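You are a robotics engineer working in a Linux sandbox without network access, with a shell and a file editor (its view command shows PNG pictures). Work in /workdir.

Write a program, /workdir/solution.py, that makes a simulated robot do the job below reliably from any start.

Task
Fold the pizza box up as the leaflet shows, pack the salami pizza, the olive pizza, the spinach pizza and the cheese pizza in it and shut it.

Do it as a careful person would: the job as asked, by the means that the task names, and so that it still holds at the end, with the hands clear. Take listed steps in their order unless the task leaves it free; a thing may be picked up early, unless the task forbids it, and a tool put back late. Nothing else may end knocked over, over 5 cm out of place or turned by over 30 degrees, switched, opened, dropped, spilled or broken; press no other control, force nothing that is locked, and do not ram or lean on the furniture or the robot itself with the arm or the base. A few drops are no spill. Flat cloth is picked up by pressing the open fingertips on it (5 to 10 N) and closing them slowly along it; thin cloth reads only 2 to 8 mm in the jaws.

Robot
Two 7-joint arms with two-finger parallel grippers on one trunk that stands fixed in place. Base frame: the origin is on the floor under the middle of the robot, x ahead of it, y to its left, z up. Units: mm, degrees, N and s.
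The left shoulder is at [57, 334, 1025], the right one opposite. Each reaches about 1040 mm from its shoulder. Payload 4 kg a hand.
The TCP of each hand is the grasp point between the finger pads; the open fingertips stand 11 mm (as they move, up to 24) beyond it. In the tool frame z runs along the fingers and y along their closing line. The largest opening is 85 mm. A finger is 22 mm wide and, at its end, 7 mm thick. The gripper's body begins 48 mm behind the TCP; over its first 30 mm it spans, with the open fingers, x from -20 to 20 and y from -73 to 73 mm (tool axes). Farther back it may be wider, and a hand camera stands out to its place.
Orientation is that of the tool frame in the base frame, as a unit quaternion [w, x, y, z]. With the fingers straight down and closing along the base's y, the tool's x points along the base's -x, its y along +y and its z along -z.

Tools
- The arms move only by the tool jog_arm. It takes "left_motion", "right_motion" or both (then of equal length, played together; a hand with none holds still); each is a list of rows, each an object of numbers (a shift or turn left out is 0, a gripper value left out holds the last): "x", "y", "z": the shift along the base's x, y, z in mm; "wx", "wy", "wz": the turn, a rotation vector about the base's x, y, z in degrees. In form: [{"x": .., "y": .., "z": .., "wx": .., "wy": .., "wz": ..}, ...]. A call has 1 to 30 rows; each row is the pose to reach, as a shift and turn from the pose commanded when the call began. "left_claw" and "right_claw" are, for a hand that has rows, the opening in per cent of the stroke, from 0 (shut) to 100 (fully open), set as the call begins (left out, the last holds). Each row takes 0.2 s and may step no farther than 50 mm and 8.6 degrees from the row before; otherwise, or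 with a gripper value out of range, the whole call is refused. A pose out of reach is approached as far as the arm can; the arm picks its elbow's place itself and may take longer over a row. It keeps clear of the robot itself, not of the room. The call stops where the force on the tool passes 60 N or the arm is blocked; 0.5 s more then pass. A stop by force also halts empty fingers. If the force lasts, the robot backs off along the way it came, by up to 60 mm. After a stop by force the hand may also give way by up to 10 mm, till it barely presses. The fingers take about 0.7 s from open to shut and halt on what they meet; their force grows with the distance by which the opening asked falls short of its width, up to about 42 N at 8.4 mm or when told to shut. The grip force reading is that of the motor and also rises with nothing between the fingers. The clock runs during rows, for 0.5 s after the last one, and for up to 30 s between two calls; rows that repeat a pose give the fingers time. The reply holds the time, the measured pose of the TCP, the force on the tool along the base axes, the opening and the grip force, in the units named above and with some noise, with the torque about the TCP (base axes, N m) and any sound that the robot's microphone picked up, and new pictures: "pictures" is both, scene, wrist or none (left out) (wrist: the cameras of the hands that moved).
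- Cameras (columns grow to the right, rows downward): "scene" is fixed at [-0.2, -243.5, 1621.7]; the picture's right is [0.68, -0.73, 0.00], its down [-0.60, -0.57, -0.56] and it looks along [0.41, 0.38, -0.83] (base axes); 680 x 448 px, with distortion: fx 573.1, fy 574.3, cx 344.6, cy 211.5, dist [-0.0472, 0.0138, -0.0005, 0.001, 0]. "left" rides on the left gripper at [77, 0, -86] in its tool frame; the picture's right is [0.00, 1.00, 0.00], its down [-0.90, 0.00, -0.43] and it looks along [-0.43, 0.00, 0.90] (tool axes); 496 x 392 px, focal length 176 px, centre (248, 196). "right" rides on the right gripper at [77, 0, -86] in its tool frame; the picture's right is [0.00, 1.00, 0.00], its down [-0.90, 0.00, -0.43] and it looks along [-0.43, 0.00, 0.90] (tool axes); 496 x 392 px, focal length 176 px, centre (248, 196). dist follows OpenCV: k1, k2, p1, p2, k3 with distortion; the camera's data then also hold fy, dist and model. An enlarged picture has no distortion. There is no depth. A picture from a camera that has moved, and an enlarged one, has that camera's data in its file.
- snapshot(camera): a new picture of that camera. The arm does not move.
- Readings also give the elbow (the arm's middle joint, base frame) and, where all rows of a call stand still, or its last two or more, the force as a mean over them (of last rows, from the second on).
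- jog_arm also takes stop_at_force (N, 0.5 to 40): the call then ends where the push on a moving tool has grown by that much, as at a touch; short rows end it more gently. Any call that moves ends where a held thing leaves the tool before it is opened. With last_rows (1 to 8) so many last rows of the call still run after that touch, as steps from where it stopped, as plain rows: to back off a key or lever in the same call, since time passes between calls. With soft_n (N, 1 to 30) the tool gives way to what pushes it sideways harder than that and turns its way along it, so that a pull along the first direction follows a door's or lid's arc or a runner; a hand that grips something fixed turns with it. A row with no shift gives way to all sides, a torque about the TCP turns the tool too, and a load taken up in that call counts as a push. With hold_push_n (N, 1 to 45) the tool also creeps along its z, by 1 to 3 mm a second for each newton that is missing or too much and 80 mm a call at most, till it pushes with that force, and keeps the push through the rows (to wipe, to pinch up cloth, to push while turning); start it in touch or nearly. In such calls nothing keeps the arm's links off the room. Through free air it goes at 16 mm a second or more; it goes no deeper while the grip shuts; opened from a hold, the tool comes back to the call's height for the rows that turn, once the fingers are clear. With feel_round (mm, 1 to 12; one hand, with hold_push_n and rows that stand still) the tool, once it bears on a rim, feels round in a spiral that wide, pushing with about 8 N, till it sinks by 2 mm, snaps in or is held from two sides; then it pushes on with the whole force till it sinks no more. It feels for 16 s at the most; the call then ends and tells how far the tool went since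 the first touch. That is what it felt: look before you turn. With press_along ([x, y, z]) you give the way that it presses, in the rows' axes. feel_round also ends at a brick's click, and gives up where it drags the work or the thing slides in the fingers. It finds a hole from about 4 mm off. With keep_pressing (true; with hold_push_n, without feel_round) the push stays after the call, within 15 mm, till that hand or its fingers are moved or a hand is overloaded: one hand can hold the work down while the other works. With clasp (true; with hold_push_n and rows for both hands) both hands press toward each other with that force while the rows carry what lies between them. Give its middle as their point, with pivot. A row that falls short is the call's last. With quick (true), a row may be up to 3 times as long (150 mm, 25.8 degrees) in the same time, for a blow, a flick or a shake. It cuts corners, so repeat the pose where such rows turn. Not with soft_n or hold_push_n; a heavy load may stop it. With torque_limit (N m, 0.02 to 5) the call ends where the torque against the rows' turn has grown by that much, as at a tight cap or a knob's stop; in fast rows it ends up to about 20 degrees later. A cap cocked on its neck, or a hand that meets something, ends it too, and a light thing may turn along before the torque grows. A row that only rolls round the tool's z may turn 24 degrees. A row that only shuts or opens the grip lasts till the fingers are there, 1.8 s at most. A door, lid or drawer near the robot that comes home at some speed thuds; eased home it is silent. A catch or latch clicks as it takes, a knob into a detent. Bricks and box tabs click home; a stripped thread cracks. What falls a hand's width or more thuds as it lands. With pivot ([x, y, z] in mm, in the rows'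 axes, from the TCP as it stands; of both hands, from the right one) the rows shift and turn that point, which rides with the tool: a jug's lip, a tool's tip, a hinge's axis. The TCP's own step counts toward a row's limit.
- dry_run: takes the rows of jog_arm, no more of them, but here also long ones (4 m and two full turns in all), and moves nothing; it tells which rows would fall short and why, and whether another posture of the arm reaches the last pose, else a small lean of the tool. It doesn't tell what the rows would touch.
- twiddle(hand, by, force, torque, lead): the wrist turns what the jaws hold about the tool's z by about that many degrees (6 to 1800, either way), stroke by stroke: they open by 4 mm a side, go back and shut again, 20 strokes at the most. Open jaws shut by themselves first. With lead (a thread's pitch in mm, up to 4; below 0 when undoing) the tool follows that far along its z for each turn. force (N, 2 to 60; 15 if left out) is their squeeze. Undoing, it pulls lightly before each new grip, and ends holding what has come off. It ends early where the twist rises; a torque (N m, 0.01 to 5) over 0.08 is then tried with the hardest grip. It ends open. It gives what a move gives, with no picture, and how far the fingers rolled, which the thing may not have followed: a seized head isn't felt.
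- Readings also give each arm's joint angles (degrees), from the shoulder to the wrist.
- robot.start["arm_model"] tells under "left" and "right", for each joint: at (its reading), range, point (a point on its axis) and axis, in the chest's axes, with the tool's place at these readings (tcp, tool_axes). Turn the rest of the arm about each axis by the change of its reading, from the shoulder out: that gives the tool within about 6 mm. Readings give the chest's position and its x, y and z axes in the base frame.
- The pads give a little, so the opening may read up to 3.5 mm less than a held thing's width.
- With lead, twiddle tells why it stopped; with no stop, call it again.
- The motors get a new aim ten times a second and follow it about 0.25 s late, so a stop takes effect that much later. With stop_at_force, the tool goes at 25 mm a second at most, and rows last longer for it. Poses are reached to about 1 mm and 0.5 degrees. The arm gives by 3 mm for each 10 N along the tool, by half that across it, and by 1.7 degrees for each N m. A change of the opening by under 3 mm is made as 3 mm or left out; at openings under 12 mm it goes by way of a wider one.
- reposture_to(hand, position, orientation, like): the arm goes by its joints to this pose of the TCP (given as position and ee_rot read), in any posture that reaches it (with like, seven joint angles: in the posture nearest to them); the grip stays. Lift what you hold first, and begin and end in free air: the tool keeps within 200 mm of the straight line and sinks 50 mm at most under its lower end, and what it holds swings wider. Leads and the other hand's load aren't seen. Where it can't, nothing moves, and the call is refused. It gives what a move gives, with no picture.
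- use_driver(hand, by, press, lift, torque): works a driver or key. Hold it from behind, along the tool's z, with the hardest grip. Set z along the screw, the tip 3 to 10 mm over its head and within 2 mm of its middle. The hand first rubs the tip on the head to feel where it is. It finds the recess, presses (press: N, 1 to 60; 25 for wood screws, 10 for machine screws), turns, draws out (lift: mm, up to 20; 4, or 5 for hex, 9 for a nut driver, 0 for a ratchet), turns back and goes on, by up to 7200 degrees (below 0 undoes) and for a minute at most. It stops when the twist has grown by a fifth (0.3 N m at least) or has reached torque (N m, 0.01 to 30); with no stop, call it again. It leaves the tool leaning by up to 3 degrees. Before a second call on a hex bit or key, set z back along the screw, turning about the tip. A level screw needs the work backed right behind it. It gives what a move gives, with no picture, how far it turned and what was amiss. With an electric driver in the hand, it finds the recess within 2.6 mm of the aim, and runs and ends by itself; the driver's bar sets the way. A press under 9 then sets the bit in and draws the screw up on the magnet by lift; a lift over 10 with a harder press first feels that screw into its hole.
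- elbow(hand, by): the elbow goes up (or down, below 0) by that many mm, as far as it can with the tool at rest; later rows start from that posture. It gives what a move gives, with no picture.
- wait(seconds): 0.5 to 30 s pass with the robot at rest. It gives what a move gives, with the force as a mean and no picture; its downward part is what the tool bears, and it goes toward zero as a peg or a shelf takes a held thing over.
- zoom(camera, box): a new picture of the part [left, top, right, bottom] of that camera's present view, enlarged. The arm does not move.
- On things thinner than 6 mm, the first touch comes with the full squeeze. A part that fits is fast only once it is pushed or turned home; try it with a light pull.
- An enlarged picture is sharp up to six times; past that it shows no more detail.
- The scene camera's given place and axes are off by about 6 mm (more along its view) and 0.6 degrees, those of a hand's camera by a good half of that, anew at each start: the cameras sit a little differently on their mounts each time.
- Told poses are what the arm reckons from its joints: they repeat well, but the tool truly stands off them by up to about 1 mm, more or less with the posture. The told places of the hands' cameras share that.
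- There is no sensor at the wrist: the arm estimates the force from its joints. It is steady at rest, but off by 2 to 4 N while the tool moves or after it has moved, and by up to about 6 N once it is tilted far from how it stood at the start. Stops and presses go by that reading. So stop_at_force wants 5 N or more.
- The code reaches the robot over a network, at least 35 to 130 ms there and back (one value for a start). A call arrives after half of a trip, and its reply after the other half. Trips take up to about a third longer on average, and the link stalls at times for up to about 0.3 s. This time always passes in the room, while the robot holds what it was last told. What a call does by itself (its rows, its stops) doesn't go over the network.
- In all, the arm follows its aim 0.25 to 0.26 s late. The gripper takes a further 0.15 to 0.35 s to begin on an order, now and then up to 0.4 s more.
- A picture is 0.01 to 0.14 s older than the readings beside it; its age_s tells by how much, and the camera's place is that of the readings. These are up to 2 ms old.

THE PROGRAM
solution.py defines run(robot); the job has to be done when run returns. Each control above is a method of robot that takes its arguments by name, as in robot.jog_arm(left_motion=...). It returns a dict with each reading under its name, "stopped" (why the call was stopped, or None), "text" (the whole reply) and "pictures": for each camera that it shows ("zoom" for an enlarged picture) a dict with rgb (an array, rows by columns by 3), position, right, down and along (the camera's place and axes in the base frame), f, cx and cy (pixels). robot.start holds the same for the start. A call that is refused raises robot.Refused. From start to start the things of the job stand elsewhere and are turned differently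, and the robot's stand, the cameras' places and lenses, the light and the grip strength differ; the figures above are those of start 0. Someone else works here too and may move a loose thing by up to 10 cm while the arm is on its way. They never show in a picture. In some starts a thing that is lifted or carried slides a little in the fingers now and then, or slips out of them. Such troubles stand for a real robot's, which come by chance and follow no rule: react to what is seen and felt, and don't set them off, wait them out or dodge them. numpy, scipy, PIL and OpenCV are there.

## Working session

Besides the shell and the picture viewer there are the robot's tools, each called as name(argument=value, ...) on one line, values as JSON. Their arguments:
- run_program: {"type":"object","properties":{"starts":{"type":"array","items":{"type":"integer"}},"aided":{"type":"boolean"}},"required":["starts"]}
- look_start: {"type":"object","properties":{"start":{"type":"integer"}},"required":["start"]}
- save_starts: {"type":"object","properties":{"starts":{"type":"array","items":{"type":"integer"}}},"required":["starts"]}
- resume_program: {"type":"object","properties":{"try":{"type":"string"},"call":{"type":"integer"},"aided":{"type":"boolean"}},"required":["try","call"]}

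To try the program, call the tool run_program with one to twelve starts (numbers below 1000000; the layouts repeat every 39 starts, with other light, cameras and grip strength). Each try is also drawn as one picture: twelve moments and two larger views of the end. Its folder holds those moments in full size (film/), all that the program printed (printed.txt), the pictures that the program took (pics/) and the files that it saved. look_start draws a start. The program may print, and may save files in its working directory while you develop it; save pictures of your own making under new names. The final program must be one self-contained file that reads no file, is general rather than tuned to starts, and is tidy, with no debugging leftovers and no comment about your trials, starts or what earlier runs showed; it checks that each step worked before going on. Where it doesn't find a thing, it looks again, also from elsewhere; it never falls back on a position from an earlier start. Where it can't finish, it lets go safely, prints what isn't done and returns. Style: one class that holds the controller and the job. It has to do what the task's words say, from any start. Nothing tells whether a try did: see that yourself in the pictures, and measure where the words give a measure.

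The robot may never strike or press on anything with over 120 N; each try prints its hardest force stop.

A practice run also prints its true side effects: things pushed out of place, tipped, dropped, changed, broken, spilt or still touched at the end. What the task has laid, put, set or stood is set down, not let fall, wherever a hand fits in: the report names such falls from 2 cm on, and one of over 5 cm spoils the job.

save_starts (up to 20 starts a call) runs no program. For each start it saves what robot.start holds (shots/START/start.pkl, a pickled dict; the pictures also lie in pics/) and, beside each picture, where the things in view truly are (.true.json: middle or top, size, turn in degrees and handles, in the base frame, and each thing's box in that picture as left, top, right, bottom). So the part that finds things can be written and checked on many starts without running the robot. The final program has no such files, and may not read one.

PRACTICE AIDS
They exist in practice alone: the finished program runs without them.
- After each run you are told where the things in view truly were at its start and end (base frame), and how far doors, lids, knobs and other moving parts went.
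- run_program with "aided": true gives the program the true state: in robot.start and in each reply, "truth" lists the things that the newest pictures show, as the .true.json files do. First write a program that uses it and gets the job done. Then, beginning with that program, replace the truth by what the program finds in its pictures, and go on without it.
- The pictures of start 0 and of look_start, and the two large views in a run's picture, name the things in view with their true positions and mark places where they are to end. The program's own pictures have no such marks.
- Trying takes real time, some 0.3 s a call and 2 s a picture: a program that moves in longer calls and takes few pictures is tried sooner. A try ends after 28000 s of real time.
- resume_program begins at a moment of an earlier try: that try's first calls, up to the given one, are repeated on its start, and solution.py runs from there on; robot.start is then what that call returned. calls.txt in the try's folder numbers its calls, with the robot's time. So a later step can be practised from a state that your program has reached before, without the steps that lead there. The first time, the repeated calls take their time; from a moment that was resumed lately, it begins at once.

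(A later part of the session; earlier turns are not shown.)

```bash
cd /workdir && wc -l src/*.py && cat src/g_pizza.py
```

```text
   74 src/a_head.py
  191 src/b_motion.py
   12 src/build.py
  186 src/c_vision.py
  135 src/d_survey.py
   93 src/e_track.py
  212 src/f_fold.py
  297 src/g_pizza.py
  146 src/h_job.py
   96 src/z_dev.py
 1442 total

    # ---------------------------------------------------------------- seeing the pizzas

    @staticmethod
    def outside(points, size, radius=0.0):
        """How far points lie outside of a rectangle with rounded corners that is centred on the origin."""
        beyond = np.abs(points) - size / 2 + radius
        return np.linalg.norm(np.maximum(beyond, 0), axis=-1) + np.minimum(beyond.max(-1), 0) - radius

    @staticmethod
    def apart(one, other):
        return np.hypot(*np.subtract(one[:2], other[:2]))

    @staticmethod
    def grid(reach, step):
        steps = np.arange(-reach, reach + step / 2, step)
        return np.stack(np.meshgrid(steps, steps, indexing="ij"), -1)

    def axes(self, yaw):
        cos, sin = self.direction(yaw)
        return np.array([[cos, sin], [-sin, cos]])

    def rectify(self, view, image, pose, points):
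        """An image's values at a grid of points in the plane of a pose."""
        places = pose[:3] + points * MIRROR @ self.orientation(pose).as_matrix()[:, :2].T
        return self.sample(np.asarray(image, np.float32), self.project(view, places, self.estimate)[0])

    def pizza_pattern(self, points):
        """Weights for points in a pizza's frame: positive on the cheese's margin, negative on the sauce round it."""
        distance = self.outside(points, CHEESE, 7)
        inner, outer = np.exp(-((distance + 2) / 1.3) ** 2), np.exp(-((distance - 1.5) / 1.1) ** 2)
        return inner / inner.sum() - outer / outer.sum()

    def fit_pizza(self, views, *guesses):
        """Refines the best guess at a pizza's pose; height and tilt take two views. Gives it with its contrast."""
        points = self.grid(38, 1.0)
        points = points[np.abs(self.outside(points, CHEESE, 7) + 0.5) < 4.5][None]
        weights = self.pizza_pattern(points)

        def contrast(pose):
            return np.mean([np.sum(weights * self.rectify(view, view["yellow"], pose, points)) for view in views])

        pose = max(guesses, key=contrast)
        ray = pose[:3] - np.mean([view["position"] for view in views], axis=0)
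        ways, best = np.diag([1.0, 1, 1, 1, 3, 3]), contrast(pose)
        ways[Z, :3] = ray / ray[Z]
        ways = ways if len(views) > 1 else ways[[X, Y, YAW]]
        for step in (2, 2, 1, 1, 1, 0.5, 0.5, 0.25):
            for way in np.r_[ways, -ways] * step:
                while (found := contrast(pose + way)) > best:
                    pose, best = pose + way, found
        return pose, best

    def topping(self, view, pose):
        """Names the pizza at a pose. Gives None unless it shows cheese with sauce round it, and no finger."""
        points = self.grid(38, 1.0)
        distance = self.outside(points, CHEESE, 7)
        colour = self.rectify(view, view["colour"], pose, points) + 1e-3
        top, rim = colour[distance < -3], colour[np.abs(distance - 2) < 1]
        yellow = top[:, 1] - top[:, 2]
        cheese = np.median(top[yellow >= np.percentile(yellow, 60)], axis=0)
        sauce = np.percentile(rim[:, 1] / rim[:, 0], 25)
        hidden = np.mean(top.min(1) > 0.8 * top.max(1)) > 0.025
        if hidden or cheese[1] - cheese[2] < 0.28 * cheese[0] or not sauce / 0.92 < cheese[1] / cheese[0] < 0.85:
            return None
        red, green, _ = np.log(top / cheese).T
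        dark = red <= np.percentile(red, 6)
        if red[dark].mean() > -0.68:
            return "salami" if np.percentile(green - red, 12) < -0.15 else "cheese"
        return "spinach" if np.mean((green - red)[dark]) > 0.1 else "olive"

    def sightings(self, view, middle, reach, tilts):
        """The poses, level with a place and within reach of it, at which a view looks most like a pizza."""
        points = self.grid(reach + 40, 1.25)
        level = self.rectify(view, view["yellow"], np.r_[middle[:3], 0, 0, 0], points)
        turns = [(yaw, *tilt) for tilt in tilts for yaw in range(-90, 90, 6)]
        scores = np.array([
            cv2.filter2D(level, -1, self.pizza_pattern(self.grid(45, 1.25) / self.direction(tilt)[0] @ self.axes(yaw).T))
            for yaw, *tilt in turns])
        score = scores.max(0) * (np.abs(points).max(2) < reach)
        for _ in range(10):
            peak = np.unravel_index(np.argmax(score), score.shape)
            if score[peak] < 0.08:
                return
            score[np.linalg.norm(points - points[peak], axis=2) < 30] = 0
            yield np.r_[middle[:2] + points[peak], middle[Z], turns[np.argmax(scores[:, peak[0], peak[1]])]]

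    def find_pizzas(self, views, middle, reach):
        """The names and poses of the pizzas near a place. One view shows only those that lie level with it."""
        fits, found = [], []
        for view in views:
            for pose in self.sightings(view, middle, reach, TILTS if len(views) > 1 else TILTS[:1]):
                ray = (pose[:3] - view["position"]) / (pose[Z] - view["position"][Z])
                guesses = [np.r_[pose[:3] + ray * rise, pose[YAW], pose[4:] * share]
                           for rise in range(-9, 46, 3) for share in (1, -1, 0.5, -0.5)]
                fits.append(self.fit_pizza(views, *guesses if len(views) > 1 else [pose]))
        for pose, contrast in sorted(fits, key=lambda fit: -fit[1]):
            names = [name for view in views if (name := self.topping(view, pose))]
            if names and contrast > 0.12 and all(self.apart(pose, other) > 45 for _, other in found):
                found.append((names[0], pose))
        return found

    def confirm(self, view, pose):
        """The exact pose of a pizza that is expected at a pose, or None. Glare on it does no harm."""
        fitted, contrast = self.fit_pizza([view], pose)
        near = self.apart(fitted, pose) < 7 and abs(fitted[YAW] - pose[YAW]) < 8
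        return fitted if near and contrast > 0.12 else None

    def note(self, poses):
        self.pizzas = [old for old in self.pizzas if all(self.apart(old, pose) > 45 for pose in poses)] + poses

    def see_pizzas(self, place):
        """Looks at the pizzas round a place from two sides. Notes them, and gives their names and poses."""
        views = []
        self.shift("right", (0, 0, max(self.estimate[Z] + 150 - self.aim["right"][Z], 0)))
        for side in sorted((-45, 45), key=lambda side: abs(place[X] + side - self.aim["right"][X])):
            spot = np.add(place[:2], (side, -42))
            self.move("right", self.over(spot, 150, -90, self.lean_over(spot, -90, heights=[150])), opening=0)
            views += self.look("right")
        seen = self.find_pizzas(views, np.r_[place[:2], self.estimate[Z] + 22], 200)
        for _, pose in seen:
            level = pose[Z] - self.estimate[Z] - CHEESE_HEIGHT
            floor = min([CARD] if self.inside(pose) else [0, BOARD], key=lambda w: abs(w - level))
            if abs(level - floor) < 3.5 and np.hypot(*pose[4:]) < 8:
                pose[[Z, 4, 5]] = pose[Z] + floor - level, 0, 0
                self.spots += [pose] * (floor == BOARD)
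        self.note([pose for _, pose in seen])
        return seen

    # ---------------------------------------------------------------- packing

    def over(self, place, w, yaw, lean=0):
        """The stance at a height over a place, with the fingers leaning toward the camera's side."""
        return np.r_[place[:2], self.estimate[Z] + w, yaw, -lean * self.direction(yaw)]

    def lean_over(self, place, yaw, lean=0, heights=(5, CARRY)):
        """The lean, near a given one, with which the right hand can work at a place."""
        for change in sorted(range(-16, 17, 2), key=abs):
            if all(self.reaches("right", self.over(place, w, yaw, lean + change)) for w in heights):
                return lean + change
        raise RuntimeError("a place was out of reach")

    def inside(self, pose):
        return np.abs(self.in_box(pose)[:2]).max() < 88

    def slot(self, number):
        """The pose that a pizza is to have in the box."""
        return self.at(*SLOTS[number], CARD + CHEESE_HEIGHT, -90)

    def seek(self, name):
        """Looks for a pizza that is not yet packed: on the board, by the box, in it, and farther off."""
        board, loose, self.pizzas = np.add(self.board, (45, -95)), [], []
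        for place in (board, self.at(0, -135, 0, 0), self.at(0, 0, 0, 0),
                      board + (-70, -40), board + (100, 0), board + (20, -110)):
            for found, pose in self.see_pizzas(place):
                if all(np.linalg.norm((pose - self.slot(i))[:3] * (1, 1, 2)) > 20 for i in range(self.packed)):
                    if found == name:
                        return pose
                    loose.append(pose)
        if not loose or len(self.pizzas) < len(PIZZAS):
            raise RuntimeError("the %s pizza was not found" % name)
        return max(loose, key=lambda pose: pose[Z] + 20 * self.inside(pose))

    def finger_room(self, pose, endwise, own):
        """The gap to the walls and to all pizzas but the own when the fingers pass a pose's sides, or its ends."""
        pad = self.grid(0.5, 0.1).reshape(-1, 2) * (22, 8) + (0, PIZZA[1 - endwise] / 2 + 4)
        points = pose[:2] + np.r_[pad, -pad, [[0, 0]]] @ self.axes(pose[YAW] + 90 * endwise)
        walls = np.abs(self.outside((points - self.estimate[:2]) @ self.turn()[:2, :2], np.array([183, 186]))) - 7
        return min([walls.min()] + [self.outside((points - other[:2]) @ self.axes(other[YAW]).T, PIZZA).min()
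                                    for other in self.pizzas if self.apart(own, other) > 30])

    def pick(self, pose, look):
        """Grips a pizza lightly, by its ends if its sides are hemmed in or aslant. Tells whether it did.

        With look it gives up where a look from close by does not show things as they were.
        """
        slopes = np.abs(self.axes(pose[YAW]) @ pose[4:])
        rooms = [self.finger_room(pose, endwise, pose) for endwise in (0, 1)]
        endwise = int(slopes[1] > slopes[0] if slopes.max() > 14 else rooms[0] < min(rooms[1], 6))
        yaw = (pose[YAW] - 90 * endwise + 135) % 180 - 135
        lean, width = self.lean_over(pose, yaw), PIZZA[1 - endwise]
        top = pose[Z] - self.estimate[Z]
        for w in (max(CARRY, top + 40), top + 10):
            self.move("right", self.over(pose, w, yaw, lean), opening=width + np.clip(rooms[endwise], 6, 14))
            if look:
                view = self.look("right")[0]
                self.note([other for _, other in self.find_pizzas([view], pose, 110)])
                pose = self.confirm(view, pose)
                if pose is None or self.finger_room(pose, endwise, pose) < min(rooms[endwise], 6) - 3:
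                    return False
        yaw += (pose[YAW] - 90 * endwise - yaw + 90) % 180 - 90
        middle = pose[:3] + self.orientation(pose).apply([0, 0, CHEESE_HEIGHT - THICKNESS / 2])
        w, floor = middle[Z] - self.estimate[Z], CARD if self.inside(pose) else BOARD
        tips = max(w - 3.5, floor + 1.5 + THICKNESS * (w > floor + 14))
        grasp = self.over(middle, tips - self.shortening(width), yaw, lean)
        self.move("right", grasp + (0, 0, top + 10 - tips, 0, 0, 0))
        if self.move("right", grasp, step=4, stop_at_force=6) and self.aim["right"][Z] > grasp[Z] + 3:
            return False
        self.move("right", *[grasp] * 4, opening=width - 6)
        self.load = {"pose": pose, "grasp": grasp, "width": width, "lean": lean, "fit": not endwise and slopes.max() < 14,
                     "hang": grasp[Z] - middle[Z] + (THICKNESS + PIZZA @ np.sin(np.radians(slopes))) / 2}
        return True

    def release(self):
        width, self.load = self.load["width"], None
        self.move("right", *[self.aim["right"]] * 3, opening=width + 7)
        self.shift("right", (0, 0, 25), (0, 0, CARRY))

    def carrying(self, place, yaw):
        """The stance in which the held pizza clears the walls over a place."""
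        return self.over(place, CARRY + self.load["hang"], yaw, self.lean_over(place, yaw, self.load["lean"]))

    def lift(self, yaw):
        """Lifts the held pizza and turns the hand over the place where it lay."""
        grasp = self.load["grasp"]
        self.move("right", grasp + (0, 0, 10, 0, 0, 0), self.carrying(grasp, grasp[YAW]), self.carrying(grasp, yaw))

    def lower(self, floor):
        """Lowers the held pizza gently onto a level. Tells whether nothing was in its way."""
        low = self.aim["right"].copy()
        low[Z] = floor + self.load["hang"]
        return not self.move("right", low, low, step=4, stop_at_force=7) or self.aim["right"][Z] < low[Z] + 14

    def set_aside(self):
        """Lays the held pizza flat at a place where the fingers fit beside it."""
        pose, grasp = self.load["pose"], self.load["grasp"]
        places = [spot for spot in self.spots if self.apart(spot, pose) > 60]
        if not (places and pose[4:].any()):
            places += [pose + (*shift, 0, 0, 0, 0) for shift in self.grid(16, 4.0).reshape(-1, 2)]
        place = max(places, key=lambda place: min(self.finger_room(place, 0, pose), 12)
                    + min(self.finger_room(place, 1, pose), 6) - min(self.apart(place, pose) / 10, 3))
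        yaw = (grasp[YAW] + place[YAW] - pose[YAW] + 135) % 180 - 135
        self.lift(yaw)
        self.move("right", self.carrying(place, yaw), self.carrying(place, yaw))
        if self.in_hand() is not None:
            self.lower(place[Z] - CHEESE_HEIGHT)

    def in_hand(self):
        """Where the held pizza's middle is from the fingertips, or None if the hand has lost it."""
        pose, grasp, view = self.load["pose"], self.load["grasp"], self.look("right")[0]
        aim = self.aim["right"]
        turn = self.orientation(aim) * self.orientation(grasp).inv()
        expected = np.r_[aim[:3] + turn.apply(pose[:3] - grasp[:3]), pose[YAW] + aim[YAW] - grasp[YAW], 0, 0]
        found = [seen for _, seen in self.find_pizzas([view], expected, 20)] + [self.confirm(view, expected)]
        if found[0] is None and self.reply["right_grip_force"] < 0.45:
            return None
        return (expected if found[0] is None else found[0])[:2] - aim[:2]

    def set_in_box(self):
        """Carries the held pizza squarely over the front wall and sets it down. Tells whether it got there."""

        def above(v):
            return self.carrying(self.at(SLOTS[self.packed][0], v, 0, 0), self.estimate[YAW] - 90)

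        v = SLOTS[self.packed][1]
        self.lift(self.estimate[YAW] - 90)
        if self.in_hand() is None:
            return False
        self.move("right", above(self.in_box(self.aim["right"])[1]), above(v))
        for again in range(3):
            if again or v > 0 or self.confirm(self.look("right")[0], self.slot(self.packed - 2)) is None:
                self.move("right", above(abs(v)))
                self.locate("right")
                self.move("right", above(v))
            offset = self.in_hand()
            if offset is None:
                return False
            high = self.aim["right"] - (*offset, 0, 0, 0, 0)
            self.move("right", high, high - (0, 0, CARRY - CARD - 24, 0, 0, 0), step=20)
            if self.in_hand() is None:
                return False
            if self.lower(self.estimate[Z] + CARD):
                return True
            self.move("right", high, step=20)
        raise RuntimeError("the pizza found no room in the box")

    def in_slot(self):
        """Looks whether a pizza lies at the next place in the box."""
        self.move("right", self.at(0, 0, 150, -90, (0, self.least_lean("right", 0, (0, 0, 150)))), opening=0)
        view, slot = self.locate("right"), self.slot(self.packed)
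        return self.confirm(view, slot) is not None or bool(self.find_pizzas([view], slot, 12))

    def pack(self, name):
        """Brings a pizza into the box. One that slipped from the hand is taken up again and set down."""
        missed = None
        for _ in range(8):
            pose = self.seek(name)
            if not self.pick(pose, look=missed is None or self.apart(pose, missed) > 4):
                missed = pose
                continue
            missed = None
            set_down = self.set_in_box() if self.load["fit"] else self.set_aside()
            self.release()
            if set_down and self.in_slot():
                self.packed += 1
                return
        raise RuntimeError("the %s pizza could not be packed" % name)
```

resume_program(try="049_start0", call=356, aided=true)

```text
start 0: the program ran to its end; ended at 565 s after 5 calls; force stops 0; side effects: none; picture: runs/050_start0/film.png
truly, at the start (base frame, mm): pizza box middle [486.0, 268.0, 741.0], turned 2.0 degrees; salami pizza middle [407.0, -132.0, 760.0], turned -92.0 degrees; pizza box inside top [486.0, 269.0, 743.0], turned 2.0 degrees; olive pizza middle [405.0, -48.0, 760.0], turned -90.0 degrees; spinach pizza middle [521.0, -129.0, 760.0], turned -88.0 degrees; cheese pizza middle [519.0, -45.0, 760.0], turned -86.0 degrees; serving board middle [463.0, -88.0, 745.0], turned -89.0 degrees; pizza box left side middle [371.0, 263.0, 741.0], turned to 0.0 degrees (shut 90.0, open 0.0); pizza box back wall middle [482.0, 388.0, 741.0], turned to -0.0 degrees (shut 90.0, open 0.0); green shaker lid middle [720.0, -50.0, 820.0], turned -90.0 degrees; pizza box front wall middle [491.0, 147.0, 741.0], turned to -0.0 degrees (shut 90.0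, open 0.0); pizza box right side middle [602.0, 272.0, 741.0], turned to 0.0 degrees (shut 90.0, open 0.0); pizza box left back ear middle [366.0, 383.0, 741.0], turned to 0.0 degrees (shut 90.0, open 0.0); pizza box wall top middle [492.0, 120.0, 741.0], turned to -0.0 degrees (shut 90.0, open 0.0); pizza box left front ear middle [376.0, 141.0, 741.0], turned to -0.0 degrees (shut 90.0, open 0.0); pizza box right back ear middle [597.0, 392.0, 741.0], turned to 0.0 degrees (shut 90.0, open 0.0)
truly, at the end (base frame, mm): pizza box middle [431.0, 122.0, 741.0], turned 2.0 degrees; salami pizza middle [407.0, -132.0, 760.0], turned -92.0 degrees; pizza box inside top [431.0, 124.0, 743.0], turned 2.0 degrees; olive pizza middle [405.0, -48.0, 760.0], turned -90.0 degrees; spinach pizza middle [521.0, -129.0, 760.0], turned -88.0 degrees; cheese pizza middle [519.0, -45.0, 760.0], turned -86.0 degrees; pizza box lid flap middle [423.0, 397.0, 906.0], turned to 56.0 degrees (shut 90.0, open 0.0); serving board middle [463.0, -88.0, 745.0], turned -89.0 degrees; pizza box wall top middle [433.0, 29.0, 790.0], turned to 88.4 degrees (shut 90.0, open 0.0); pizza box front wall middle [433.0, 25.0, 766.0], turned to 89.4 degrees (shut 90.0, open 0.0); pizza box inner wall middle [433.0, 32.0, 766.0], turned to 90.8 degrees (shut 90.0, open 0.0); pizza box left front ear middle [371.0, 27.0, 766.0], turned to 89.6 degrees (shut 90.0, open 0.0); pizza box right front ear middle [496.0, 31.0, 766.0], turned to 89.6 degrees (shut 90.0, open 0.0); pizza box lid middle [425.0, 327.0, 829.0], turned to -0.4 degrees (shut 90.0, open 0.0); pizza box left lid wing middle [340.0, 316.0, 846.0], turned to 95.8 degrees (shut 90.0, open 0.0); pizza box right lid wing middle [510.0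, 320.0, 846.0], turned to 97.0 degrees (shut 90.0, open 0.0)
truly, parts that move: pizza box left side turns from 90 (shut) to 0 (open) degrees: 0 at the start, 0 to 143.8 on the way, 89.2 at the end; pizza box back wall turns from 90 (shut) to 0 (open) degrees: -0 at the start, -0.1 to 11.8 on the way, 11.8 at the end; pizza box front wall turns from 90 (shut) to 0 (open) degrees: -0 at the start, -0 to 90.5 on the way, 89.4 at the end; pizza box right side turns from 90 (shut) to 0 (open) degrees: 0 at the start, 0 to 141.2 on the way, 89.2 at the end; pizza box left back ear turns from 90 (shut) to 0 (open) degrees: 0 at the start, -21.7 to 172 on the way, 93.5 at the end; pizza box wall top turns from 90 (shut) to 0 (open) degrees: -0 at the start, -0.1 to 90 on the way, 88.4 at the end; pizza box left front ear turns from 90 (shut) to 0 (open) degrees: -0 at the start, -21.7 to 172 on the way, 89.6 at the end; pizza box right back ear turns from 90 (shut) to 0 (open) degrees: 0 at the start, -14 to 172 on the way, 93 at the end
AttributeError: Can't get local object 'script.<locals>.sab'
```

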